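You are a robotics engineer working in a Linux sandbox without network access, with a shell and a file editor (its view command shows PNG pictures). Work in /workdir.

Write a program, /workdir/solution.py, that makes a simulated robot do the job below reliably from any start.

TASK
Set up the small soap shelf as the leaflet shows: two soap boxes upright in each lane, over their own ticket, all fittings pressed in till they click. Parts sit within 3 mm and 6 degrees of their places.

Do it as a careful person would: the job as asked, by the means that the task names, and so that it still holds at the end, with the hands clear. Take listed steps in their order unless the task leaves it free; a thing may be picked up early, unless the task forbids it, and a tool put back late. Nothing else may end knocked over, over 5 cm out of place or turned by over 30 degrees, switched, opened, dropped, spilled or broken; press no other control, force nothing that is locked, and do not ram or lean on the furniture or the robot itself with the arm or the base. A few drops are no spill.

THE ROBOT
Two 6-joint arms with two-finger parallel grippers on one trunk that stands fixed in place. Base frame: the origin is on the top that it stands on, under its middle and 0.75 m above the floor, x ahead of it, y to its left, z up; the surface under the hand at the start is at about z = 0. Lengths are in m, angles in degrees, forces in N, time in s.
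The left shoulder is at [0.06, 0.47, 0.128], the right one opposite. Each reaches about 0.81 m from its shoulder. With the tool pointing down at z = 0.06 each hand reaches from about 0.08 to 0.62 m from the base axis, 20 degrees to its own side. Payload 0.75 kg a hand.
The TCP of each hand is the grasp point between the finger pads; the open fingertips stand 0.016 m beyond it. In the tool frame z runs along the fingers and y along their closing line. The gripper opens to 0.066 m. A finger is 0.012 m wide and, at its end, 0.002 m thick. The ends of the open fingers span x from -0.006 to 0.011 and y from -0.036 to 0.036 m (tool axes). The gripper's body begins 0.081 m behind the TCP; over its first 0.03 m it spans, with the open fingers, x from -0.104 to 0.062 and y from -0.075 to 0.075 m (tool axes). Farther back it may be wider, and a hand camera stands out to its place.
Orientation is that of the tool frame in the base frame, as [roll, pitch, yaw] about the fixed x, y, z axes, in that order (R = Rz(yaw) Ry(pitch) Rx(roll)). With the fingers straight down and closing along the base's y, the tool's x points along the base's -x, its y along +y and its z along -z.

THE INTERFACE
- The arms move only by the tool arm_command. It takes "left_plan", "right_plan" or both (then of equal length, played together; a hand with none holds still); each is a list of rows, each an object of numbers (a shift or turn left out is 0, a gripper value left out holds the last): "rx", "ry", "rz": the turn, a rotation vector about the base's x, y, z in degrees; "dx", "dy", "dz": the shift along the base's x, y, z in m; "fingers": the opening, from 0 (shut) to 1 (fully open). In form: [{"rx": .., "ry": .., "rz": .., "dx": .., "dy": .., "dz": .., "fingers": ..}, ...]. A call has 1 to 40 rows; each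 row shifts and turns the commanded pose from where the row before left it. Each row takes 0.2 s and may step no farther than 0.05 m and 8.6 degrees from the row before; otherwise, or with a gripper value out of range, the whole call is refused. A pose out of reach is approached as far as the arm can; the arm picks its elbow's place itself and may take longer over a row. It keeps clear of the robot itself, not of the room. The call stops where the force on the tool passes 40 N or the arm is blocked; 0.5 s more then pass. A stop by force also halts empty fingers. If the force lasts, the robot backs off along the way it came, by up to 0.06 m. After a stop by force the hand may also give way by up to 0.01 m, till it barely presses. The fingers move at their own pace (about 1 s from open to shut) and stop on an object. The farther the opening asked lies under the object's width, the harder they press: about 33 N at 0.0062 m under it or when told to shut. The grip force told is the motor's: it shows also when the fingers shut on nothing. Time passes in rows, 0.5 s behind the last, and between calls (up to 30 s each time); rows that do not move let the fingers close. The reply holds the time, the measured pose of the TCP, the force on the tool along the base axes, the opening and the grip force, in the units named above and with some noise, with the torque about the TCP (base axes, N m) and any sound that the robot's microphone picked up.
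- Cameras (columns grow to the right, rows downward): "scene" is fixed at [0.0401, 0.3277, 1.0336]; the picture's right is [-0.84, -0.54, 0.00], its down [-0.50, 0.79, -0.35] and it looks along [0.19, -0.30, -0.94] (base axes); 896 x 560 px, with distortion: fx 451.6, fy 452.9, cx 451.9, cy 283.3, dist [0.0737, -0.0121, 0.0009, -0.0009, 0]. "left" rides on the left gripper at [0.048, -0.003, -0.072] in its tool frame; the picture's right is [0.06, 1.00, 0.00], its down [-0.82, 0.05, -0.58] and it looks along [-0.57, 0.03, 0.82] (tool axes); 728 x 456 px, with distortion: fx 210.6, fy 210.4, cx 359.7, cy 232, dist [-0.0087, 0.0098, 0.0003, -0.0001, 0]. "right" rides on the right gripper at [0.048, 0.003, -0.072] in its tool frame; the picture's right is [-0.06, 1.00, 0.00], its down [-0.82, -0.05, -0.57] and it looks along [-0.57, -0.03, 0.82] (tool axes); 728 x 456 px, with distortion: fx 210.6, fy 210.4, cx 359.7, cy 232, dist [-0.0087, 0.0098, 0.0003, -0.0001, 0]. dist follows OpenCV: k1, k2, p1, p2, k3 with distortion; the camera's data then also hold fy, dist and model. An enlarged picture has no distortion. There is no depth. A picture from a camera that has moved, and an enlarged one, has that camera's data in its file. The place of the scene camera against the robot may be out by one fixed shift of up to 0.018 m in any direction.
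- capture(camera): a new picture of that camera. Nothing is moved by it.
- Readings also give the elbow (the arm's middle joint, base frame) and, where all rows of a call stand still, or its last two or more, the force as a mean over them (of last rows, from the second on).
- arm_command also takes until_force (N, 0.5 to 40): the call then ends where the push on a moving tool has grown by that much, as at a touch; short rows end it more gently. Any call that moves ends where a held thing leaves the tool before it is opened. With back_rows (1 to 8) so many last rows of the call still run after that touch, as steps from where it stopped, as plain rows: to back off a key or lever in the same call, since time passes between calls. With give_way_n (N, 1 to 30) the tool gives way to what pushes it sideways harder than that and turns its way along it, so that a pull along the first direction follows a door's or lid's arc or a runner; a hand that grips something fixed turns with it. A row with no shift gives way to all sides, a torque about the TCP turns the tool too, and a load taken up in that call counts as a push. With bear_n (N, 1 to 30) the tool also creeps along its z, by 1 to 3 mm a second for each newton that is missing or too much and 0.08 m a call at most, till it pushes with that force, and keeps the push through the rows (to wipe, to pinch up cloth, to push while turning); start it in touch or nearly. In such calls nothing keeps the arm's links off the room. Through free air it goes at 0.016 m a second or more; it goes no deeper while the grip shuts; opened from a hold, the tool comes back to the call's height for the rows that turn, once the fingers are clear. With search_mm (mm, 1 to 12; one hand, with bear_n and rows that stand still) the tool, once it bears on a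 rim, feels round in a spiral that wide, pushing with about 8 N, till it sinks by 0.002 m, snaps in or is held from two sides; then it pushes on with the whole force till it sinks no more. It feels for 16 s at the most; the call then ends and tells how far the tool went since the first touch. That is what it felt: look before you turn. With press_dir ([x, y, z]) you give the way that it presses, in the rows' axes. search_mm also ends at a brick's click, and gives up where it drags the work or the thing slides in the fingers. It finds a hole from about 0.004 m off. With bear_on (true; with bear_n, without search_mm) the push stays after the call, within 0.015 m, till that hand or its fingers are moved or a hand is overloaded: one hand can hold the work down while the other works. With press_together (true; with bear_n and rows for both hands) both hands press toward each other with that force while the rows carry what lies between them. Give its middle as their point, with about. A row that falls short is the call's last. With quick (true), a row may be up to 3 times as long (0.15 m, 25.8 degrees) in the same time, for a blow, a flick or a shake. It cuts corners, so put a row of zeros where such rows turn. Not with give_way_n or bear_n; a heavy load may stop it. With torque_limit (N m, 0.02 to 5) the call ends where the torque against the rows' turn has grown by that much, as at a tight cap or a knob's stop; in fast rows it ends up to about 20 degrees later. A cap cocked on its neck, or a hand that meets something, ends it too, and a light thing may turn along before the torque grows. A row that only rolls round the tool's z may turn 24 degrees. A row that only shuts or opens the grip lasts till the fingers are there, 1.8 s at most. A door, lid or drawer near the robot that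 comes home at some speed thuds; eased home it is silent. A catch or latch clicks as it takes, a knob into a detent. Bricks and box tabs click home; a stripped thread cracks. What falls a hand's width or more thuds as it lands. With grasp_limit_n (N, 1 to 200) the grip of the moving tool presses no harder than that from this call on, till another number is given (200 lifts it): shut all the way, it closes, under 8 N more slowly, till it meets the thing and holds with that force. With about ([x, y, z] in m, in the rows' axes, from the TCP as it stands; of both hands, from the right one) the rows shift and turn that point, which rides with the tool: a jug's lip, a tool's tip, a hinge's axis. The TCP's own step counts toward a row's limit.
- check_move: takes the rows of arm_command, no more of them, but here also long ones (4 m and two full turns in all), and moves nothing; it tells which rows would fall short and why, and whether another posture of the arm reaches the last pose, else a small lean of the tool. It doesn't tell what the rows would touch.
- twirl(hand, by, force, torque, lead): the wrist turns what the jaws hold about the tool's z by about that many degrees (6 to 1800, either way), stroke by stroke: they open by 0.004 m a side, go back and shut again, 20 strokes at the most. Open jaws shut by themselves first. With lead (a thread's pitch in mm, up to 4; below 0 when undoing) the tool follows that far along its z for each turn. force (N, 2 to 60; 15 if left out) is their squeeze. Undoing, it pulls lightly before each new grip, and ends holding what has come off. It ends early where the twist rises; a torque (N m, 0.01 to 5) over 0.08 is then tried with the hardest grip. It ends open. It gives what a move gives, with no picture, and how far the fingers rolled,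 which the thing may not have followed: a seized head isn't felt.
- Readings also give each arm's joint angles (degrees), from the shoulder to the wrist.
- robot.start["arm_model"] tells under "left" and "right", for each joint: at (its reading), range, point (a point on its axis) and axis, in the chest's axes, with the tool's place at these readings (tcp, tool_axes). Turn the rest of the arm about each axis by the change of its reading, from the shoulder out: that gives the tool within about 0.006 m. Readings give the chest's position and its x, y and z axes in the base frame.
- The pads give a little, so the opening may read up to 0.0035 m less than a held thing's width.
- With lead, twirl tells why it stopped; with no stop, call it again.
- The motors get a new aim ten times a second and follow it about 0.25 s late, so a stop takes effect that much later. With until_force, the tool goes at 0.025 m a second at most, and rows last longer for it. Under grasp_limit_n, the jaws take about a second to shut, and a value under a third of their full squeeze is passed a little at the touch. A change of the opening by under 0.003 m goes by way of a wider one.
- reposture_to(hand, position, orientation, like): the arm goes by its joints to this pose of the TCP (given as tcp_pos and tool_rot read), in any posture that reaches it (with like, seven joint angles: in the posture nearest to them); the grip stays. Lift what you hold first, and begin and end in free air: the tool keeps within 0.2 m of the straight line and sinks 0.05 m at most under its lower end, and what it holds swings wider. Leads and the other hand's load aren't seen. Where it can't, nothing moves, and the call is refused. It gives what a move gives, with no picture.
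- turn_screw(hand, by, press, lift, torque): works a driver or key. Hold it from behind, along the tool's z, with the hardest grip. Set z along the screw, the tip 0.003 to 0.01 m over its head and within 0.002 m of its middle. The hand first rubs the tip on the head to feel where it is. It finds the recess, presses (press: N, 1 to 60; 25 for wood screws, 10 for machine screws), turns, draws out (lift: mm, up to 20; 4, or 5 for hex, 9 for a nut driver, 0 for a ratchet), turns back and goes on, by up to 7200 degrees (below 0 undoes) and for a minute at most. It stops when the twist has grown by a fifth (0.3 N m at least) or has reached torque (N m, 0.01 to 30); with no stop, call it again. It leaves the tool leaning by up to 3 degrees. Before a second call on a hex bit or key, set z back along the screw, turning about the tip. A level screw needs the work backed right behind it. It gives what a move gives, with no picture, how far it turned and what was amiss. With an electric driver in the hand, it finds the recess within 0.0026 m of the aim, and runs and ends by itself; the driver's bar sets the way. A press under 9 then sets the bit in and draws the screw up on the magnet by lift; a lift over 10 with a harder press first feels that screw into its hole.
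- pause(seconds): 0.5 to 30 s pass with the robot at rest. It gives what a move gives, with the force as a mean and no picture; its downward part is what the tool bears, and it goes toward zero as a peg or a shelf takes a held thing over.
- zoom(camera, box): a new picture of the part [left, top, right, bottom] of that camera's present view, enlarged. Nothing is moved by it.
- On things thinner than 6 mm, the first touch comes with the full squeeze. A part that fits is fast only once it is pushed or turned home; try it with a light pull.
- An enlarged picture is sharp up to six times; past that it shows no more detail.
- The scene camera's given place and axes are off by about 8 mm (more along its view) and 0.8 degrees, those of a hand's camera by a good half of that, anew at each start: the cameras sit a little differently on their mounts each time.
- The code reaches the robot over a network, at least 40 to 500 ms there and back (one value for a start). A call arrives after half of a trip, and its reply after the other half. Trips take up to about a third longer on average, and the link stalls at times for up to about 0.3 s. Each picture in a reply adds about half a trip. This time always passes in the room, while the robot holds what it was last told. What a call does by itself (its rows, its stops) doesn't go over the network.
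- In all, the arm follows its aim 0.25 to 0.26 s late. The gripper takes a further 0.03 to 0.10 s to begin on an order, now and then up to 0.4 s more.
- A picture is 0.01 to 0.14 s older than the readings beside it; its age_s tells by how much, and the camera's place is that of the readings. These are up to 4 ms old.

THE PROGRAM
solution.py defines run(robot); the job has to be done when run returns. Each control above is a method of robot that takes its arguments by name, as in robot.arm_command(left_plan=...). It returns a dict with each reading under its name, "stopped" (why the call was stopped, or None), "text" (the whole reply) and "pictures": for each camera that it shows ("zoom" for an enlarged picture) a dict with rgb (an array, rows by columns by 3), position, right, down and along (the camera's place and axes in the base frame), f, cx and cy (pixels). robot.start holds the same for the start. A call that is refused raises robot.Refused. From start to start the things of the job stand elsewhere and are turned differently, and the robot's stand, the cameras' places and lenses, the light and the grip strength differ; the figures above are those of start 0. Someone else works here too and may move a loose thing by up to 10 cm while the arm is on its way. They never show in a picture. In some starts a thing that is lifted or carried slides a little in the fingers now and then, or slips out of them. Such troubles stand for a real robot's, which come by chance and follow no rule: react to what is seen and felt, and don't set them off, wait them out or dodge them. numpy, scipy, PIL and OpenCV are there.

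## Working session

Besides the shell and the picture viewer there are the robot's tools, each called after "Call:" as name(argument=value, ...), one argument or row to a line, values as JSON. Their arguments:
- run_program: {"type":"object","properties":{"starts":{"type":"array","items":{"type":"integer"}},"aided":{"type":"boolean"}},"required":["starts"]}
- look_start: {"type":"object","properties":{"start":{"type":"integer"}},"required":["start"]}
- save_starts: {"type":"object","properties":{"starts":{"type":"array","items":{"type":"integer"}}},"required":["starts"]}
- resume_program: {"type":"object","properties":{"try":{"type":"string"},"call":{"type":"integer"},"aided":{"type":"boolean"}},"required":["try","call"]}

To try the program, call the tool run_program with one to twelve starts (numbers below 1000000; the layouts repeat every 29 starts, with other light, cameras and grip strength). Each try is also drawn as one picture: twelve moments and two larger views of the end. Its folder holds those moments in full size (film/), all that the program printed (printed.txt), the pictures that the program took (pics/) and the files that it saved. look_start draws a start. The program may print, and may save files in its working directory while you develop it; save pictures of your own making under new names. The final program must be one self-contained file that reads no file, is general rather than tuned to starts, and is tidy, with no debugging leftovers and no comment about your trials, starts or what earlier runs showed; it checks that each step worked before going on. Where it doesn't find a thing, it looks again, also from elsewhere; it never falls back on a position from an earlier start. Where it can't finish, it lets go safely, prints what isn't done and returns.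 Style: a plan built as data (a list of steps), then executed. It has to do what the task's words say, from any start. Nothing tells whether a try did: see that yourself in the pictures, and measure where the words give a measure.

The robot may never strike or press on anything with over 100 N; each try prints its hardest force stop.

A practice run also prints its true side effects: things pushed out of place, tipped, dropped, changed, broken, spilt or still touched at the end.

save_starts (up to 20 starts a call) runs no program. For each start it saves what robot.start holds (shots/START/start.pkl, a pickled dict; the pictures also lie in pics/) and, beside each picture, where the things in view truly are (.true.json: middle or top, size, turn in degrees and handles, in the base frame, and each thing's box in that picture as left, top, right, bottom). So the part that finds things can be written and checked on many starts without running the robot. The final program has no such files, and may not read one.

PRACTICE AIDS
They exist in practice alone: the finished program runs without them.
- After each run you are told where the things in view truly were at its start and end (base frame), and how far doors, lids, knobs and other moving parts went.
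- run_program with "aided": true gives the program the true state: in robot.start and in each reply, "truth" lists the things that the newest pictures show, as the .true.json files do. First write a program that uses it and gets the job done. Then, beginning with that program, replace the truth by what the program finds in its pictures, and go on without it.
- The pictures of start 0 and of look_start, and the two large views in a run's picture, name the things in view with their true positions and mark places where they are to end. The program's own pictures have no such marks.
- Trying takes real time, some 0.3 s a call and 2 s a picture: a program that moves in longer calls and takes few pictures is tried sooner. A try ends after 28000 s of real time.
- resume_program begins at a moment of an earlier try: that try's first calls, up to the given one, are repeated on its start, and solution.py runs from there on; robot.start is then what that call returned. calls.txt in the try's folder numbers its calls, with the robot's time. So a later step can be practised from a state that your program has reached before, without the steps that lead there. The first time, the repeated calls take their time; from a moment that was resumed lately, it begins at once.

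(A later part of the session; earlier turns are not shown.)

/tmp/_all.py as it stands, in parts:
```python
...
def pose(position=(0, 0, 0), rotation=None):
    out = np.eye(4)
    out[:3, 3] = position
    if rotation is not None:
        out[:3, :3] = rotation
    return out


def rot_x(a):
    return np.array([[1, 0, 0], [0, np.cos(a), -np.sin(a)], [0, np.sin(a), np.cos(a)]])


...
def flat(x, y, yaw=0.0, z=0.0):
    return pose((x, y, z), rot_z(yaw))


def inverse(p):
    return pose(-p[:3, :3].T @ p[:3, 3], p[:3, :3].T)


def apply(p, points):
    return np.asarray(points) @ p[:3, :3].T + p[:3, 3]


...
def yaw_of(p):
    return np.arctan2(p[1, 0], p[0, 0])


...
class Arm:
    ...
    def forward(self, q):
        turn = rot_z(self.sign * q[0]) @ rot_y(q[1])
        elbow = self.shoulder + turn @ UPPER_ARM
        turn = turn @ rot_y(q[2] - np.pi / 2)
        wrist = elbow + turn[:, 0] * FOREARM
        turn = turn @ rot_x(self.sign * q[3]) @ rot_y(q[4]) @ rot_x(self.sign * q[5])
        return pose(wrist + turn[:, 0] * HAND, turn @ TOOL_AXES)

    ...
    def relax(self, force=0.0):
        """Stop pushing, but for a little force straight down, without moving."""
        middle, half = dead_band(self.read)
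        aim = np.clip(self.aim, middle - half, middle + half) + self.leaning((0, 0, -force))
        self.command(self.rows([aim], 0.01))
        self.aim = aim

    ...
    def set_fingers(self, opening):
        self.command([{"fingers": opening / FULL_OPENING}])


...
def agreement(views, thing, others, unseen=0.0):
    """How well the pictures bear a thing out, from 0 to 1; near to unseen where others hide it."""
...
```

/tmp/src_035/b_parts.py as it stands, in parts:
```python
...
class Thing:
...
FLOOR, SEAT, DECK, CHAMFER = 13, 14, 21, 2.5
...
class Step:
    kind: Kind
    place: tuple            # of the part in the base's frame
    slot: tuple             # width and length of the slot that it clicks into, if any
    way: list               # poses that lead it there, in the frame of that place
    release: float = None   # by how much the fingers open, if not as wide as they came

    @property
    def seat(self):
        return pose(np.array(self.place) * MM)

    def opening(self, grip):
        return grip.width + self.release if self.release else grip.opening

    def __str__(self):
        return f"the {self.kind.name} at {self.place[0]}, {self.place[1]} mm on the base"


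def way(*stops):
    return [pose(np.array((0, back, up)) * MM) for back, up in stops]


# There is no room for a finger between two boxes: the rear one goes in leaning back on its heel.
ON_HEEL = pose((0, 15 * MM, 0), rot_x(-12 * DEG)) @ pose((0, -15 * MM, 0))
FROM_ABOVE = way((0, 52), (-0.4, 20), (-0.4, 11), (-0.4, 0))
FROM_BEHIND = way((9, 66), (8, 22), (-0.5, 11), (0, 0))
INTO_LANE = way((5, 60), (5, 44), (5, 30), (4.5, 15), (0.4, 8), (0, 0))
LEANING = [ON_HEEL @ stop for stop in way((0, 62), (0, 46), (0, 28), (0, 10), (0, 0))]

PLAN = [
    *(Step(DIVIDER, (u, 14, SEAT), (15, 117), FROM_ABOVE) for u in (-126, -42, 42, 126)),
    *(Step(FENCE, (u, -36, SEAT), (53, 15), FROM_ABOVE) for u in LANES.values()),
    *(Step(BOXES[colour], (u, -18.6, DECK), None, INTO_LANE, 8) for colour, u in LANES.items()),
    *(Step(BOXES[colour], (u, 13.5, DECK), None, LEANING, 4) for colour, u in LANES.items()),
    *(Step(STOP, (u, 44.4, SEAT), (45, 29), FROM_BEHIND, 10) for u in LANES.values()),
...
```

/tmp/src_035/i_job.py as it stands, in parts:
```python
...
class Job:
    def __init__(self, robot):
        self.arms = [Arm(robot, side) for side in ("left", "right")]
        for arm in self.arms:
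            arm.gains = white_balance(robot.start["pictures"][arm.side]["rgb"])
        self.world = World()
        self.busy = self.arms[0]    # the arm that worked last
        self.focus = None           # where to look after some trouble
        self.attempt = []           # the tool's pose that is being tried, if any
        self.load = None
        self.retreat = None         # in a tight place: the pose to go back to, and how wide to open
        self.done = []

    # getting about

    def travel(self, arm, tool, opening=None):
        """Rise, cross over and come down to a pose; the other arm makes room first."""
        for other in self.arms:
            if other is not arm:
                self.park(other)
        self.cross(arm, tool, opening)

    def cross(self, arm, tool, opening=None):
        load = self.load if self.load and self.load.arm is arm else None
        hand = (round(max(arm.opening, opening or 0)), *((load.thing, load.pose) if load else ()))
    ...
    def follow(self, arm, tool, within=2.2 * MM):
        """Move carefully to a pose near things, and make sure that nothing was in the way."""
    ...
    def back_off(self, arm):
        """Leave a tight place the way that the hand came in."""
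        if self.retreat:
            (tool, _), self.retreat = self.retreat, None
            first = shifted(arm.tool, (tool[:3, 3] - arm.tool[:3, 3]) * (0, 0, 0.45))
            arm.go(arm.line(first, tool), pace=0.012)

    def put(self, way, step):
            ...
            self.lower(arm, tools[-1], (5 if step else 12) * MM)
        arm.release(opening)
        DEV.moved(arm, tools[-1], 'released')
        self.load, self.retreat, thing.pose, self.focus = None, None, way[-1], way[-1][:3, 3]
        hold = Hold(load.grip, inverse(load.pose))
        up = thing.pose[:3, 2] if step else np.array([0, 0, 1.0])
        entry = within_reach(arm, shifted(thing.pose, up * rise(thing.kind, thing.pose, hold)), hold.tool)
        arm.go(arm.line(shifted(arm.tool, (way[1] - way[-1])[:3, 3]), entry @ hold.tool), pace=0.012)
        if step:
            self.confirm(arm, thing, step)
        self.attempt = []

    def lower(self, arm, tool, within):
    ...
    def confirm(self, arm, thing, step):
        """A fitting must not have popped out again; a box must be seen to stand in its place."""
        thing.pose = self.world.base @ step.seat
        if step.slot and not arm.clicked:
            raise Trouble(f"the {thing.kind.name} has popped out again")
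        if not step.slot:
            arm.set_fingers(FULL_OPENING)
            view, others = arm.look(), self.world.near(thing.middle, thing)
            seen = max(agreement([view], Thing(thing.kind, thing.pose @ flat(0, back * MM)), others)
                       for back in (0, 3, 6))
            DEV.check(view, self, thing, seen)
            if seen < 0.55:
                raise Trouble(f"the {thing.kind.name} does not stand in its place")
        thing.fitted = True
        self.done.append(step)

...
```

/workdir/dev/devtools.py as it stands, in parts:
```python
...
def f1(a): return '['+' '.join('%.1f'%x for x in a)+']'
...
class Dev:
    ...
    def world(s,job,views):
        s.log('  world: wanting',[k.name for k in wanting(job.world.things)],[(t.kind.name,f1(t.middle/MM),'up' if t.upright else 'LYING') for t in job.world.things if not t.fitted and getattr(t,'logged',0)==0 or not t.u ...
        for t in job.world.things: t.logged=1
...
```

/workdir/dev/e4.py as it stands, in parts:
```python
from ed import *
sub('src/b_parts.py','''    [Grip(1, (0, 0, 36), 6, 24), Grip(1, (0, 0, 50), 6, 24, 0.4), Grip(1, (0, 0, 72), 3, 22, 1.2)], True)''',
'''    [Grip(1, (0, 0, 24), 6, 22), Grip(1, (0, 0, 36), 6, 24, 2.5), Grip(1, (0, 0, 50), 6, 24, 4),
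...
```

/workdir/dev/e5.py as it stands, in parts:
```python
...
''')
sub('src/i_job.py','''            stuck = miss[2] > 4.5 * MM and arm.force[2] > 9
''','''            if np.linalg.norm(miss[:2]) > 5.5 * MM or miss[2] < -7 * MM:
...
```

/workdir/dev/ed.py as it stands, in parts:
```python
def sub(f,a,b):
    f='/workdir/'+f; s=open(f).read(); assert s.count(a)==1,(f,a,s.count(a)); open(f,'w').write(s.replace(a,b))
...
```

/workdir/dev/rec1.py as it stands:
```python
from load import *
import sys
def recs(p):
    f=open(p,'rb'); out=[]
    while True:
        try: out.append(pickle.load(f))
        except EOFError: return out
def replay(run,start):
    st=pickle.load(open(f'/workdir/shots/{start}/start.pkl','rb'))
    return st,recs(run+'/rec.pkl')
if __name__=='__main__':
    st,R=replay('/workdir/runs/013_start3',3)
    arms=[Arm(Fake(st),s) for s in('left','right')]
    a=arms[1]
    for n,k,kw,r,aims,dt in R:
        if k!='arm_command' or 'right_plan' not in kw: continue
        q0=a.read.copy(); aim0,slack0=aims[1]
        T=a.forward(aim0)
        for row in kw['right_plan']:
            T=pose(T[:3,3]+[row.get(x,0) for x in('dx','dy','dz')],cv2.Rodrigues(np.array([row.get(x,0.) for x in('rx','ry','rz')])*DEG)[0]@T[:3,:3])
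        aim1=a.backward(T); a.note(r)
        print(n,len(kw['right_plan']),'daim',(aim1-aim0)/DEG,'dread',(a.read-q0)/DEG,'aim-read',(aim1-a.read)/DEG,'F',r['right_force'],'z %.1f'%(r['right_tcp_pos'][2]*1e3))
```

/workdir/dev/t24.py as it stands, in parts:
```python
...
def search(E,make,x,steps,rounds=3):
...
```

```bash
cd /workdir/dev; cat > t62.py <<'E'
from w import *
def timeline(run,i,upto=None):
    step=PLAN[i]; tb=None; last=None; out=[]
    for n,k,kw,r,aims,dt in recs(run+'/rec.pkl'):
        T=r.get('truth') or []; T=T['things'] if isinstance(T,dict) else T
        for t in T:
            if 'base' in t['name']: tb=flat(*t['centre'][:2],t['yaw']*DEG)
        if tb is None: continue
        for t in T:
            if step.kind.name.split()[-1] not in t['name']: continue
            e=apply(inverse(tb),t['centre'])/MM-step.place-step.kind.shape.middle/MM
            if np.linalg.norm(e)<14:
                cur=(f1(e),t['tilt'],round((t['yaw']-yaw_of(tb)/DEG+90)%180-90))
                if cur!=last: out.append((n,)+cur)
                last=cur
    return out
if __name__=='__main__':
  for run,i in (('032_start14',11),('032_start11',11),('030_start13',11),('030_start13',8),('018_start7',12),('018_start7',9),('017_start0',10),('017_start1',9)):
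    print(run,i,*timeline('../runs/'+run,i))
E
python3 t62.py; awk '/^#.* call 33[0-9] /,/check/' ../runs/032_start14/log.txt | cut -c1-150;  awk '/^#.*olive box at 0, 13.5.*final/,/check/' ../runs/030_start13/log.txt | cut -c1-150
```

```text
032_start14 11 (351, '[1.0 7.5 3.1]', 12, 0) (352, '[2.0 6.5 4.0]', 11, 1) (354, '[2.0 8.5 0.1]', 1, 1) (355, '[2.0 8.5 0.1]', 0, 1) (412, '[2.0 1.5 0.1]', 0, 0)
032_start11 11 (420, '[0.0 6.5 12.0]', 12, 0) (421, '[2.0 5.5 5.1]', 12, 0) (422, '[0.0 5.5 3.1]', 11, 0) (424, '[-1.0 5.5 3.1]', 11, -1) (425, '[-1.0 7.5 0.1]', 1, 1) (426, '[-1.0 7.5 0.1]', 0, 1) (486, '[-1.0 2.5 0.1]', 1, 1) (487, '[-1.0 2.5 0.1]', 1, 0) (488, '[-1.0 0.5 0.1]', 1, 0) (489, '[-1.0 0.5 0.1]', 0, 0) (490, '[-1.0 0.5 0.1]', 1, 0) (491, '[-1.0 0.5 0.1]', 0, 0)
030_start13 11 (370, '[-1.7 5.5 5.1]', 20, 0) (371, '[-1.7 5.5 5.1]', 19, 0) (373, '[-1.7 4.5 3.1]', 12, -1) (374, '[-1.8 -2.5 0.1]', 0, 0) (536, '[-0.8 -2.5 0.1]', 0, 0) (555, '[-1.0 -2.5 0.1]', 0, 1)
030_start13 8 (283, '[-2.3 1.6 10.1]', 1, 0) (284, '[-2.3 0.6 0.1]', 0, 0) (370, '[-2.3 -0.4 0.1]', 0, 0) (536, '[-1.3 -0.4 0.1]', 0, 0) (545, '[-2.3 -0.4 0.1]', 0, 0) (555, '[-2.0 -0.4 0.1]', 0, 1)
018_start7 12 (470, '[-1.5 6.0 3.1]', 11, 0) (471, '[-2.5 6.1 2.1]', 11, 0) (473, '[-2.4 7.1 1.1]', 2, 0) (474, '[-2.4 7.1 0.1]', 0, 0) (524, '[-2.6 5.1 0.1]', 0, 0) (525, '[-2.7 4.1 0.1]', 1, 0) (526, '[-2.0 1.0 0.1]', 0, 0) (527, '[-2.3 -2.0 0.1]', 0, 0) (530, '[-2.5 -3.0 0.1]', 0, 0)
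018_start7 9 (276, '[-2.3 2.0 11.1]', 0, 0) (277, '[-1.5 -0.1 0.1]', 1, 0) (280, '[-1.5 -0.1 0.1]', 0, 0) (530, '[-1.6 -1.1 0.1]', 0, 0)
017_start0 10 (385, '[-1.0 7.5 11.1]', 12, 0) (389, '[-1.0 5.5 4.0]', 12, 0) (390, '[-1.0 5.5 6.1]', 12, 0) (391, '[-1.0 3.5 2.1]', 9, 0) (392, '[-1.0 -1.5 0.1]', 0, 0)
017_start1 9 (311, '[-0.0 2.6 11.1]', 0, 0) (312, '[-1.0 2.6 1.1]', 0, 0) (313, '[-1.0 2.6 0.1]', 0, 0) (314, '[-1.0 3.6 1.1]', 2, 0) (468, '[-1.0 2.6 1.1]', 2, 0) (516, '[0.0 2.6 1.1]', 2, 0)
#14 call 336 t=630 the olive box at 0, 13.5 mm on the base right final from [224.2 -452.8 25.9] tips (0, 0, 38) slant 20/23
  seen 0.96 134 [1.2 1.0 0.1 0.0 0.0 -1.6] | true-mine [0.4 0.4 -0.1] yaw 0.6 tilt 0 vs 0.0
    at [0.1 -0.5 0.1] [-0.3 -0.0 -0.2] F [-0.0 1.4 2.0] 
    at [0.5 -0.0 -0.0] [0.2 0.1 -0.1] F [0.2 1.1 2.2] 
    at [-0.4 -0.2 -0.4] [-0.2 -0.0 0.3] F [0.2 0.7 2.3] 
  gripped 29.3 of 30 F 33.0
  held 0.78 69 [0.6 -0.2 0.1 -0.0 -0.4 0.4] open 29.3 | true-mine [-0.3 -0.6 0.7] yaw -0.4 tilt 10 vs 10.0
  base 0.74 284 [-0.2 -0.0 -0.2 0.1 -0.1 0.1]
    at [0.2 1.0 0.3] [0.4 0.2 0.0] F [8.1 -8.5 -4.1] 
    at [-0.8 0.2 -0.1] [-0.3 -0.4 -0.1] F [-1.8 2.0 1.7] 
    at [-0.1 0.5 -2.1] [-0.0 -0.1 -0.3] F [-8.7 8.2 -1.2] 
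    at [0.6 1.0 -0.0] [-0.1 0.1 0.2] F [-7.2 8.8 -0.7] 
    at [2.0 0.4 0.8] [0.5 -0.4 0.5] F [1.3 -2.8 -4.1] 
    at [2.0 0.2 1.1] [0.6 -0.5 0.5] F [0.8 -2.5 -2.8] 
    at [1.8 0.1 1.9] [0.6 -0.4 0.6] F [3.4 -4.1 -1.1] released
  check 0.72 | true-mine [2.0 8.5 0.0] yaw 1.0 tilt 0 vs 0.0
#13 call 353 t=614 the olive box at 0, 13.5 mm on the base right final from [408.4 -452.5 25.9] tips (0, 0, 38) slant 20/23
  seen 0.96 201 [1.4 -0.2 -0.2 -0.2 -0.3 0.0] | true-mine [3.3 0.6 0.2] yaw -0.7 tilt 0 vs 0.4
    at [1.5 0.5 -0.5] [0.1 0.1 0.0] F [-0.9 0.4 2.0] 
    at [0.8 -0.1 1.1] [0.1 0.3 -0.2] F [0.3 0.3 2.5] 
    at [-1.4 -0.3 -0.5] [-0.2 -0.3 0.1] F [-1.1 0.2 2.0] 
  gripped 32.2 of 30 F 33.5
  held 0.57 74 [-0.6 -0.2 -0.4 -1.0 -0.4 2.0] open 31.3 | true-mine [0.1 -3.1 2.6] yaw 0.2 tilt 22 vs 13.5
  base 0.83 239 [-0.6 -0.1 -1.3 0.0 0.2 -0.0]
    at [0.8 -0.3 -0.8] [-0.3 -0.3 0.2] F [-7.9 8.4 -0.4] 
    at [1.3 0.4 -1.0] [0.3 0.1 0.1] F [-7.6 7.9 0.2] 
    at [0.0 -0.4 -0.0] [0.1 0.3 0.1] F [-0.1 0.0 -3.5] 
    at [1.2 0.8 0.5] [0.3 0.2 -0.0] F [-6.7 7.1 -0.8] 
    at [0.1 0.1 0.6] [0.5 0.3 -0.0] F [-5.4 5.4 -0.3] 
    at [0.0 1.3 1.6] [0.8 0.4 -0.1] F [-5.6 5.8 0.2] 
    at [-0.1 1.1 1.4] [0.8 0.5 0.2] F [-7.3 5.9 3.0] 
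    at [0.3 1.2 1.4] [0.9 0.4 0.3] F [-0.7 0.3 -1.4] 
    at [-0.3 0.6 1.9] [0.8 0.5 0.3] F [2.5 -2.0 -1.5] released
  check 0.71 | true-mine [-1.8 -2.5 0.0] yaw 0.0 tilt 0 vs 0.0
```

```bash
cd /workdir/dev; awk '/^#.*back stop at 84.*final/,/^#.*ticket/' ../runs/018_start7/log.txt | cut -c1-150 | head -30; cat > t63.py <<'E'
from t62 import *
for run in sorted(glob.glob('../runs/03[02]_*')+glob.glob('../runs/01[789]_*')):
    for i in (10,11,12):
        t=timeline(run,i); 
        if t and (abs(float(t[-1][1][1:].split()[1]))>1.4): print(run[-10:],i,*t[-5:])
E
python3 t63.py
```

```text
#24 call 512 t=1057 the back stop at 84, 44.4 mm on the base left final from [434.1 385.0 28.0] tips (0, 9, 37) slant 10/10
  seen 0.94 165 [-0.1 0.3 -0.6 -0.4 -0.1 -0.8] | true-mine [-1.0 -2.2 0.5] yaw -0.5 tilt 0 vs 0.4
    at [-0.9 -1.2 -0.7] [-0.1 0.2 -0.1] F [0.3 1.5 2.0] 
    at [-0.5 0.0 0.3] [0.1 0.2 -0.0] F [-0.2 1.5 2.9] 
    at [-0.4 0.2 -0.2] [-0.0 0.2 -0.0] F [0.1 1.6 2.0] 
  gripped 2.9 of 4 F 33.3
  held 0.98 59 [-0.3 0.7 -0.2 0.4 0.1 -0.7] open 2.9 | true-mine [0.1 -1.0 0.6] yaw 0.1 tilt 8 vs 7.8
  base 0.84 88 [-0.5 2.5 -0.4 0.4 0.1 -0.1]
    at [0.1 0.8 -0.3] [-0.1 0.2 0.2] F [-11.4 -2.0 -1.5] 
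    at [0.0 1.1 1.5] [-0.1 -0.2 -0.1] F [14.2 3.7 1.7] 
    at [0.4 0.7 6.7] [0.1 -0.5 -0.1] F [12.1 1.8 4.2] 
    at [0.2 -2.8 7.8] [-0.4 -0.6 0.0] F [-10.8 -1.7 -2.2] 
    at [-0.5 -5.1 6.5] [-1.0 -0.3 0.2] F [3.1 1.7 3.7] 
    at [-0.2 -4.9 6.1] [-1.6 -0.6 0.2] F [-6.4 1.5 7.1] 
    at [-0.3 -4.9 5.9] [-2.0 -0.7 0.4] F [2.0 4.6 14.7] 
    at [-0.4 -4.8 5.7] [-2.5 -0.8 0.5] F [1.2 5.3 17.7] 
    at [-0.7 -4.6 5.4] [-2.9 -0.9 0.7] F [3.4 5.8 21.3] 
    at [-0.7 -4.2 4.7] [-3.1 -1.0 0.7] F [-4.4 5.1 19.6] 
  TROUBLE at call 532: the back stop does not click; open 2.9 tips [238.1 -85.5 54.8]
  held 0.98 56 [0.3 -1.7 0.0 -2.1 -0.3 0.1] open 2.9 | true-mine [1.0 -1.5 -0.0] yaw -0.2 tilt 1 vs 2.1
    at [-0.9 -0.4 0.1] [0.1 -0.1 -0.2] F [0.5 0.6 2.3] 
    at [0.6 0.3 0.0] [0.0 -0.0 0.2] F [1.5 -0.2 2.2] 
    at [0.5 0.3 -0.2] [0.0 -0.0 0.2] F [0.5 2.2 8.0] 
    at [0.5 0.3 -0.3] [0.0 -0.0 0.2] F [0.8 0.6 13.1] 
    at [0.5 0.3 -0.5] [0.1 -0.1 0.2] F [-1.3 0.3 12.4] 
#25 call 543 t=1130 the back stop at 84, 44.4 mm on the base left final from [180.0 260.0 28.0] tips (0, 9, 37) slant 10/10
  seen 1.00 172 [0.2 -1.1 -0.5 -0.4 0.1 0.3] | true-mine [0.9 -1.1 0.5] yaw 0.4 tilt 0 vs 0.4
    at [0.5 0.2 0.5] [0.0 -0.1 -0.2] F [1.0 0.2 2.1] 
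    at [0.2 -0.0 -0.0] [0.1 0.1 0.1] F [1.0 0.4 2.4] 
    at [0.4 0.4 0.5] [0.1 0.1 0.1] F [1.4 0.4 2.0] 
017_start0 10 (385, '[-1.0 7.5 11.1]', 12, 0) (389, '[-1.0 5.5 4.0]', 12, 0) (390, '[-1.0 5.5 6.1]', 12, 0) (391, '[-1.0 3.5 2.1]', 9, 0) (392, '[-1.0 -1.5 0.1]', 0, 0)
017_start1 11 (367, '[-1.0 8.5 4.0]', 12, 0) (368, '[-1.0 7.5 4.0]', 12, 0) (369, '[-2.0 6.5 2.1]', 10, 0) (370, '[-2.0 1.5 0.1]', 0, 0) (516, '[-1.0 1.5 0.1]', 0, 0)
017_start1 12 (391, '[-0.0 6.5 2.1]', 9, 0) (392, '[-0.0 1.5 0.1]', 0, 0) (411, '[-0.0 2.5 0.1]', 0, 0) (468, '[-0.0 1.5 0.1]', 0, 0) (516, '[1.0 1.5 0.1]', 0, 0)
017_start4 12 (451, '[-1.2 7.6 3.1]', 12, 0) (452, '[-1.2 8.6 3.1]', 12, 0) (453, '[-0.2 6.6 2.1]', 9, 0) (454, '[-0.4 1.6 0.1]', 0, 0)
018_start7 10 (304, '[-0.3 7.4 1.1]', 2, 0) (305, '[-0.4 6.4 0.1]', 0, 0) (490, '[-0.6 4.4 0.1]', 1, 0) (491, '[-0.8 2.5 0.1]', 1, 0) (492, '[-0.8 2.5 0.1]', 0, 0)
018_start7 12 (524, '[-2.6 5.1 0.1]', 0, 0) (525, '[-2.7 4.1 0.1]', 1, 0) (526, '[-2.0 1.0 0.1]', 0, 0) (527, '[-2.3 -2.0 0.1]', 0, 0) (530, '[-2.5 -3.0 0.1]', 0, 0)
019_start8 12 (413, '[0.7 7.6 0.1]', 1, 0) (414, '[0.7 7.6 0.1]', 0, 0) (511, '[0.3 1.7 0.1]', 0, 0) (512, '[0.2 0.7 0.1]', 0, 0) (513, '[0.3 1.7 0.1]', 0, 0)
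30_start10 10 (299, '[-2.0 5.5 4.0]', 12, 0) (300, '[-1.0 5.5 4.0]', 12, 0) (302, '[-2.0 5.5 0.1]', 1, 3) (303, '[-2.0 5.5 0.1]', 0, 3) (358, '[-1.0 1.5 0.1]', 0, 0)
30_start13 11 (371, '[-1.7 5.5 5.1]', 19, 0) (373, '[-1.7 4.5 3.1]', 12, -1) (374, '[-1.8 -2.5 0.1]', 0, 0) (536, '[-0.8 -2.5 0.1]', 0, 0) (555, '[-1.0 -2.5 0.1]', 0, 1)
30_start13 12 (489, '[-0.7 1.0 0.1]', 1, 0) (490, '[-0.8 0.0 0.1]', 1, 0) (491, '[-0.8 0.0 0.1]', 0, 0) (536, '[0.2 0.0 0.1]', 0, 0) (555, '[0.0 1.5 0.1]', 0, 1)
32_start11 10 (364, '[1.0 6.5 1.1]', 2, 0) (365, '[1.0 5.5 0.1]', 0, 0) (468, '[1.0 2.5 0.1]', 1, 0) (470, '[1.0 1.5 0.1]', 1, 0) (471, '[1.0 1.5 0.1]', 0, 0)
32_start11 12 (445, '[0.0 8.5 11.1]', 12, 0) (446, '[0.0 6.5 3.1]', 12, 0) (449, '[0.0 8.5 0.1]', 1, 0) (450, '[0.0 7.5 0.1]', 0, 0) (530, '[0.0 1.5 0.1]', 0, 0)
32_start12 12 (392, '[1.7 5.0 2.1]', 7, 1) (393, '[1.1 1.0 0.1]', 0, 1) (430, '[2.1 1.1 0.1]', 0, 1) (446, '[2.1 1.1 0.1]', 0, 0) (450, '[2.0 2.1 0.1]', 0, 0)
32_start14 11 (351, '[1.0 7.5 3.1]', 12, 0) (352, '[2.0 6.5 4.0]', 11, 1) (354, '[2.0 8.5 0.1]', 1, 1) (355, '[2.0 8.5 0.1]', 0, 1) (412, '[2.0 1.5 0.1]', 0, 0)
32_start15 10 (304, '[1.0 7.5 3.1]', 12, 0) (305, '[1.0 7.5 3.1]', 11, 1) (306, '[1.0 5.5 2.1]', 9, 1) (307, '[1.0 0.5 0.1]', 0, 0) (473, '[1.0 1.5 0.1]', 0, 0)
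```

```bash
cd /workdir/dev; cat > t64.py <<'E'
import glob,re,numpy as np
for run in sorted(glob.glob('../runs/03[02]_*')+glob.glob('../runs/019_*')):
    for blk in open(run+'/log.txt').read().split('\n#'):
        L=blk.split('\n')
        if 'box' in L[0] and 'final' in L[0] and 'check' in blk and 'TROUBLE' not in blk:
            i=max(k for k,l in enumerate(L) if l.startswith('  base'))
            A=np.array([l.split('[')[1].split(']')[0].split() for l in L[i:] if l.startswith('    at')],float)
            if abs(A[-1,0])>1.15: print(run[-8:],re.search(r'at (\S+ \S+) mm',L[0]).group(1),re.search('left|right',L[0]).group(0),'x',A[:,0],'z',A[-5:,2])
E
python3 t64.py
```

```text
_start17 84, 13.5 right x [-0.9 -0.3 -0.2 -0.1  0.6  0.2  0.2  0.3  1.7  1.9  2.1] z [ 3.7  3.7  3.2  2.8 -0.2]
9_start8 -84, -18.6 left x [-0.3 -0.4  0.7  0.5  0.6  0.6  2. ] z [ 0.7 -0.2 -0.5 -0.5 -0.6]
9_start9 84, 13.5 left x [-0.   0.3  0.   0.7  0.3 -0.1  0.7 -0.7 -0.5  0.4  0.6  0.7  1.5] z [-0.1  0.2 -0.   0.   0.4]
_start10 -84, 13.5 right x [ 1.1  0.6  0.2 -0.3 -0.3 -0.3 -0.3 -1.5] z [2.1 2.  1.8 1.9 3.1]
_start11 -84, -18.6 left x [ 0.7  0.6  1.5  0.5 -0.7  0.5  0.7  0.8  1.6] z [ 1.6 -0.1 -0.3 -0.3  0.2]
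_start13 -84, -18.6 right x [-0.2  0.3 -1.9  0.2  0.6 -1.2  1.1  1.6  2.2  2.8] z [ 0.5  1.8  1.7  2.  -0.9]
_start13 0, -18.6 right x [-0.8 -0.2  1.5  2.2  0.2 -0.6 -0.8 -1.  -0.9 -1.2] z [0.2 0.5 0.2 0.2 1.8]
_start12 -84, -18.6 left x [ 0.4 -1.1  0.3  0.2  0.4  0.1 -1.   0.6  0.8  0.8  1.2] z [0.3 0.7 0.5 0.5 0.6]
_start12 0, -18.6 right x [-0.6  0.   0.1 -0.9 -0.2  1.1  0.  -0.8 -1.7 -1.6 -1.5 -1.5] z [0.6 0.7 0.4 0.3 0.6]
_start14 0, 13.5 right x [ 0.2 -0.8 -0.1  0.6  2.   2.   1.8] z [-2.1 -0.   0.8  1.1  1.9]
_start15 -84, -18.6 left x [-0.1 -0.7  0.6  0.4  0.5  0.9  1.   2.4] z [0.2 2.1 1.8 1.8 2. ]
_start15 0, 13.5 right x [ 0.9 -0.5 -1.   0.8  1.5  1.9  1.8] z [ 0.9 -0.3 -0.4 -0.3 -0. ]
```

```bash
cd /workdir/dev; cat > t65.py <<'E'
import glob,re,numpy as np
rows=[]
for l in open('/tmp/t61.txt'):
    m=re.match(r'\S*?(\d?\d\d_start\d+) (\d+) (\d+) (\w) true \[(.*?)\] miss \[(.*?)\] seen \[(.*?)\] (\S+)',l)
    if not m: continue
    run=glob.glob('../runs/*'+m[1])[0]
    if '017' in run or '018' in run: continue
    L=open(run+'/log.txt').read().split('\n'); i=[k for k,x in enumerate(L) if re.match(rf'#\d+ call {m[2]} ',x)][0]
    A=np.array([x.split('[')[1].split(']')[0].split() for x in L[:i] if x.startswith('    at')][-2:],float)
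    rows.append([int(m[3]),m[4]=='r',*map(float,m[5].split()),*A[0,:2],*A[1,:2],*map(float,m[7].split()[:2]),float(m[8])])
o=np.array(rows); print(len(o))
for nm,s in(('all',o),('front',o[o[:,0]<10]),('rear',o[o[:,0]>=10]),('L',o[o[:,1]==0]),('R',o[o[:,1]==1])):
    c,*_=np.linalg.lstsq(np.c_[s[:,4],s[:,6]-s[:,4],np.ones(len(s))],s[:,2],rcond=None); r=s[:,2]-np.c_[s[:,4],s[:,6]-s[:,4],np.ones(len(s))]@c
    print(nm,len(s),'x: coef',c.round(2),'res',r.std().round(2),'true sd',s[:,2].std().round(2),'pre',s[:,4].mean().round(2),s[:,4].std().round(2))
s=o[o[:,0]<10]; X=np.c_[s[:,5],s[:,7]-s[:,5],np.ones(len(s))]; c,*_=np.linalg.lstsq(X,s[:,3],rcond=None); print('front y',c.round(2),(s[:,3]-X@c).std().round(2),s[:,3].std().round(2))
for i in range(7,13): s=o[o[:,0]==i]; print(i,'true-pre',(s[:,2]-s[:,4]).round(1),'seen-pre',(s[:,8]-s[:,4]).mean().round(2))
E
python3 t65.py
```

```text
65
all 65 x: coef [ 0.99  0.8  -0.21] res 0.67 true sd 1.08 pre 0.31 0.7
front 35 x: coef [ 1.2   0.66 -0.3 ] res 0.65 true sd 1.15 pre 0.19 0.64
rear 30 x: coef [ 0.82  0.92 -0.07] res 0.66 true sd 0.95 pre 0.44 0.74
L 25 x: coef [0.98 0.58 0.14] res 0.66 true sd 0.95 pre 0.27 0.56
R 40 x: coef [ 1.04  0.57 -0.44] res 0.59 true sd 1.05 pre 0.33 0.77
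front y [0.86 0.03 0.36] 0.66 0.82
7 true-pre [-0.2 -1.4  0.9  0.7 -1.7  1.2 -0.7 -0.5  1.   0.5  0.   1. ] seen-pre 0.04
8 true-pre [-0.9 -0.6 -0.3  0.3 -0.3  0.8 -0.8 -1.4  0.6 -0.9 -0.1 -0. ] seen-pre -0.29
9 true-pre [-1.2 -1.3 -0.7  0.  -0.1 -1.2 -1.2 -0.1 -0.8  0.1 -0.4] seen-pre -0.43
10 true-pre [-0.7  0.9  0.1 -1.7  0.3 -0.2  1.1  0.4  1.2 -0.1] seen-pre 0.39
11 true-pre [ 1.5 -0.3  0.  -0.1 -1.1 -2.1 -0.1  0.   0.  -0.9] seen-pre 0.46
12 true-pre [-0.9  0.   0.1 -0.7 -0.3 -0.8 -0.1  0.4  0.3 -0.5] seen-pre -0.41
```

```bash
cd /workdir; tail -75 runs/035_start11/calls.txt | awk '{printf "%s:%s:%s ",$1,$2,substr($4,1,3)}'; echo; ls runs/035_start11/pics | grep png | tail -22 | tr '\n' ' '; python3 - <<'E'
import cv2,glob,numpy as np
fs=sorted(glob.glob('runs/035_start11/pics/*.png'))[-13:-4]
ims=[]
for f in fs:
    im=cv2.imread(f)[40:330,150:580]; im=im.copy(); cv2.putText(im,f.split('/')[-1][:9],(2,16),0,.6,(0,0,255),2); ims.append(im)
cv2.imwrite('dev/m.png',np.vstack([np.hstack(ims[i:i+3]) for i in range(0,9,3)]))
E
```

```text
592:1111.8:arm 593:1114.3:arm 594:1121.9:arm 595:1122.1:cap 596:1124.0:arm 597:1125.1:arm 598:1126.3:arm 599:1127.3:arm 600:1128.4:arm 601:1129.2:arm 602:1130.5:arm 603:1132.7:arm 604:1137.5:arm 605:1141.1:arm 606:1141.2:cap 607:1142.5:arm 608:1143.9:arm 609:1145.1:arm 610:1146.2:arm 611:1147.9:arm 612:1150.4:arm 613:1154.5:arm 614:1154.6:cap 615:1156.5:arm 616:1157.6:arm 617:1158.8:arm 618:1162.1:arm 619:1165.7:arm 620:1166.6:arm 621:1169.2:arm 622:1172.0:arm 623:1172.1:cap 624:1174.0:arm 625:1175.1:arm 626:1176.3:arm 627:1178.3:arm 628:1179.1:arm 629:1181.8:arm 630:1184.3:arm 631:1184.5:cap 632:1186.4:arm 633:1187.4:arm 634:1188.5:arm 635:1189.5:arm 636:1190.8:arm 637:1191.8:arm 638:1192.7:arm 639:1193.9:arm 640:1196.3:arm 641:1201.1:arm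 642:1201.2:cap 643:1202.4:arm 644:1205.1:arm 645:1206.1:arm 646:1207.2:arm 647:1208.6:arm 648:1212.2:arm 649:1217.7:arm 650:1217.8:cap 651:1219.8:arm 652:1220.8:arm 653:1222.1:arm 654:1224.5:arm 655:1225.4:arm 656:1226.6:arm 657:1230.0:arm 658:1235.1:arm 659:1235.3:cap 660:1239.6:arm 661:1239.7:cap 662:1244.4:arm 663:1244.6:cap 664:1246.0:arm 665:1246.9:arm 666:1251.2:arm 
532_right.png 535_left.png 543_left.png 555_left.png 564_left.png 579_left.png 587_left.png 599_right.png 607_right.png 622_left.png 630_left.png 640_left.png 648_left.png 660_right.png 668_right.png 677_right.png 685_right.png 697_right.png 705_right.png 714_right.png 716_right.png 718_right.png 
```

View /workdir/dev/m.png

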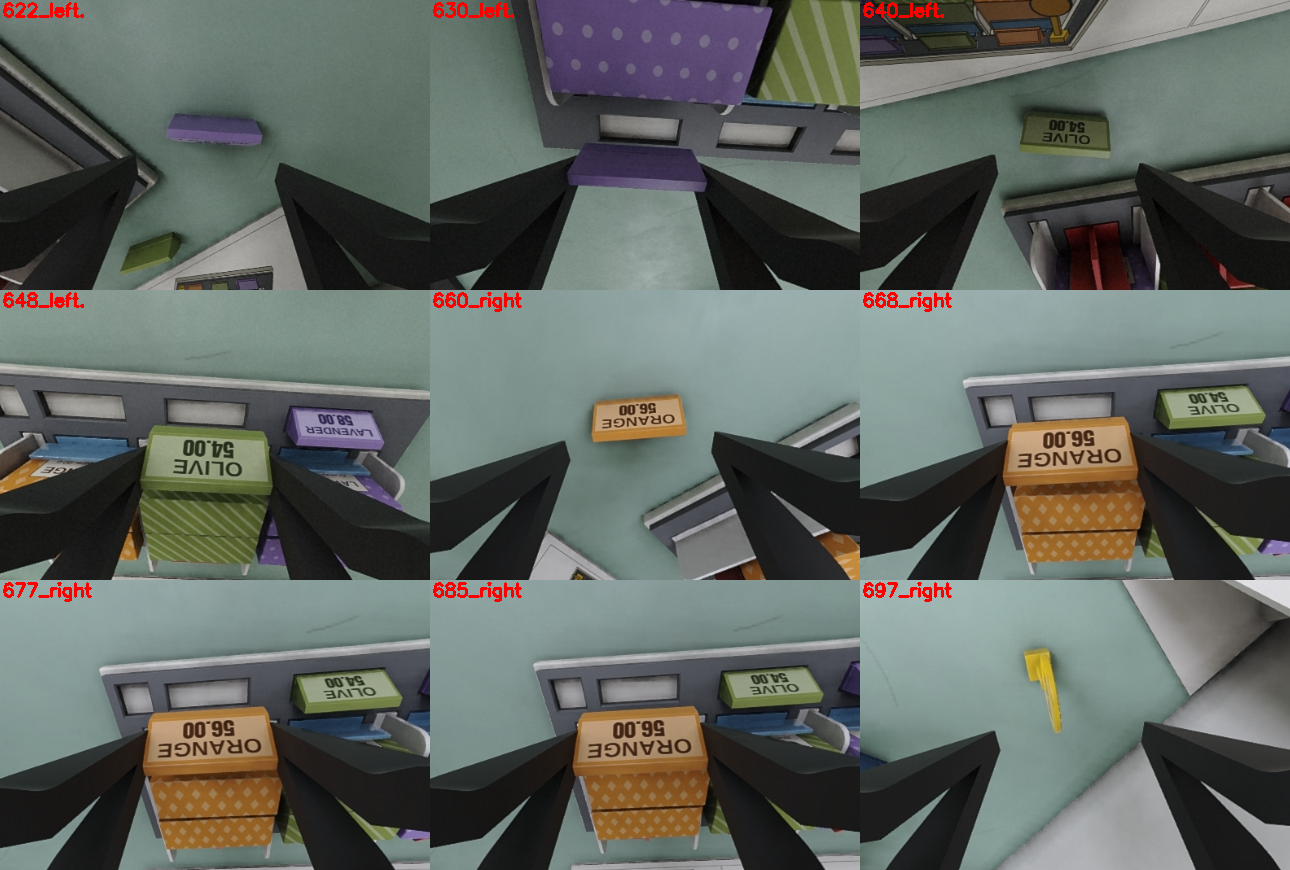

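```bash
cd /workdir; cat > dev/e7.py <<'E'
from ed import *
sub('src/b_parts.py','''    release: float = None   # by how much the fingers open, if not as wide as they came
''','''    release: float = None   # by how much the fingers open, if not as wide as they came
    pull: list = ()         # where a fingertip goes after that, to draw the part up from behind
''')
sub('src/b_parts.py','''# There is no room for a finger between two boxes: the rear one goes in leaning back on its heel.
ON_HEEL = pose((0, 15 * MM, 0), rot_x(-12 * DEG)) @ pose((0, -15 * MM, 0))
''','''# There is no room for a finger between two boxes: the rear one goes in leaning back on its heel,
# a little behind its place, and is then drawn forward.
ON_HEEL = pose((0, 17.5 * MM, 0), rot_x(-12 * DEG)) @ pose((0, -15 * MM, 0))
''')
sub('src/b_parts.py','''INTO_LANE = way((5, 60), (5, 44), (5, 30), (4.5, 15), (0.4, 8), (0, 0))
''','''INTO_LANE = way((4.5, 60), (4.5, 44), (4.5, 30), (4, 15), (-0.2, 8), (-0.5, 0))
''')
sub('src/b_parts.py','''(0, 10), (0, 0))]
''','''(0, 10), (0, 0))]
FORWARD = way((32, 58), (30, 42), (19, 41.5), (15.3, 41.5), (21, 44))
''')
sub('src/b_parts.py','(u, -18.6, DECK)','(u, -18, DECK)')
sub('src/b_parts.py','None, LEANING, 4)','None, LEANING, 4, FORWARD)')
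sub('src/i_job.py','''        if step:
            self.confirm(arm, thing, step)
        self.attempt = []
''','''        self.attempt = []
        if step:
            thing.pose = self.world.base @ step.seat
            if step.pull:
                self.draw_up(arm, tools[-1][:3, :3], [change @ thing.pose @ stop for stop in step.pull])
            self.confirm(arm, thing, step)

    def draw_up(self, arm, axes, stops):
        """Pull a box with the lower finger of the open hand, while the other passes over it."""
        arm.set_fingers(FULL_OPENING)
        self.retreat = (arm.tool, FULL_OPENING)
        tip = TIPS - (0, np.sign(axes[2, 1]) * FULL_OPENING / 2 * MM, 0)
        for stop in stops:
            self.follow(arm, pose(stop[:3, 3] - axes @ tip, axes), 1.3 * MM)
        self.back_off(arm)
''')
sub('src/i_job.py','''        thing.pose = self.world.base @ step.seat
        if step.slot and not arm.clicked:''','''        if step.slot and not arm.clicked:''')
sub('src/i_job.py','''            seen = max(agreement([view], Thing(thing.kind, thing.pose @ flat(0, back * MM)), others)
                       for back in (0, 3, 6))
''','''            seen = agreement([view], thing, others)
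''')
E
cd dev; python3 e7.py; cat ed.py; grep -n "mishaps\|attempt" ../src/*.py
```

```text
def sub(f,a,b):
    f='/workdir/'+f; s=open(f).read(); assert s.count(a)==1,(f,a,s.count(a)); open(f,'w').write(s.replace(a,b))
def cut(f,a,b,new):
    f='/workdir/'+f; s=open(f).read(); assert s.count(a)==1,(a,s.count(a)); i=s.index(a); j=s.index(b,i+1) if b else len(s); open(f,'w').write(s[:i]+new+s[j:])
../src/g_world.py:41:        self.mishaps = []                                   # the tool's poses at which a move has failed
../src/h_plan.py:143:                np.less(apart(tool, mishap), (25 * MM, 14 * DEG)).all() for mishap in world.mishaps)
../src/i_job.py:27:        self.attempt = []           # the tool's pose that is being tried, if any
../src/i_job.py:226:        self.attempt = [tool]
../src/i_job.py:242:        self.attempt = []
../src/i_job.py:266:        self.retreat, self.attempt = (tools[0], opening), tools[-1:]
../src/i_job.py:280:        self.attempt = []
../src/i_job.py:394:                self.world.mishaps += self.attempt
../src/i_job.py:395:                self.attempt, troubles, shaken = [], troubles + 1, True
```

```bash
cd /workdir; cat > dev/e8.py <<'E'
from ed import *
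sub('src/b_parts.py','way((32, 58), (30, 42), (19, 41.5), (15.3, 41.5), (21, 44))','way((32, 58), (30, 43), (20, 42.5), (15.3, 42.5), (21, 45))')
sub('src/b_parts.py','way((9, 66), (8, 22), (-0.5, 11), (0, 0))','way((10, 66), (9, 22), (-0.3, 11), (0, 0))')
sub('src/i_job.py','''        self.attempt = []
        if step:
            thing.pose''','''        if step:
            thing.pose''')
sub('src/i_job.py','''            self.confirm(arm, thing, step)

''','''            self.confirm(arm, thing, step)
        self.attempt = []

''')
sub('src/i_job.py','''        for stop in stops:
            self.follow(arm, pose(stop[:3, 3] - axes @ tip, axes), 1.3 * MM)
        self.back_off(arm)
''','''        try:
            for stop in stops:
                self.follow(arm, pose(stop[:3, 3] - axes @ tip, axes), 1.3 * MM)
        except Trouble as trouble:
            print(f"While drawing a box up: {trouble}.")
            arm.relax()
        self.back_off(arm)
''')
sub('src/i_job.py','''            seen = agreement([view], thing, others)
''','''            seen = max(agreement([view], Thing(thing.kind, thing.pose @ flat(0, back * MM)), others)
                       for back in (0, 4, 8))
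''')
E
cd dev; python3 e8.py; cd ..; cp dev/whole.py solution.py
```

```text
(no output)
```

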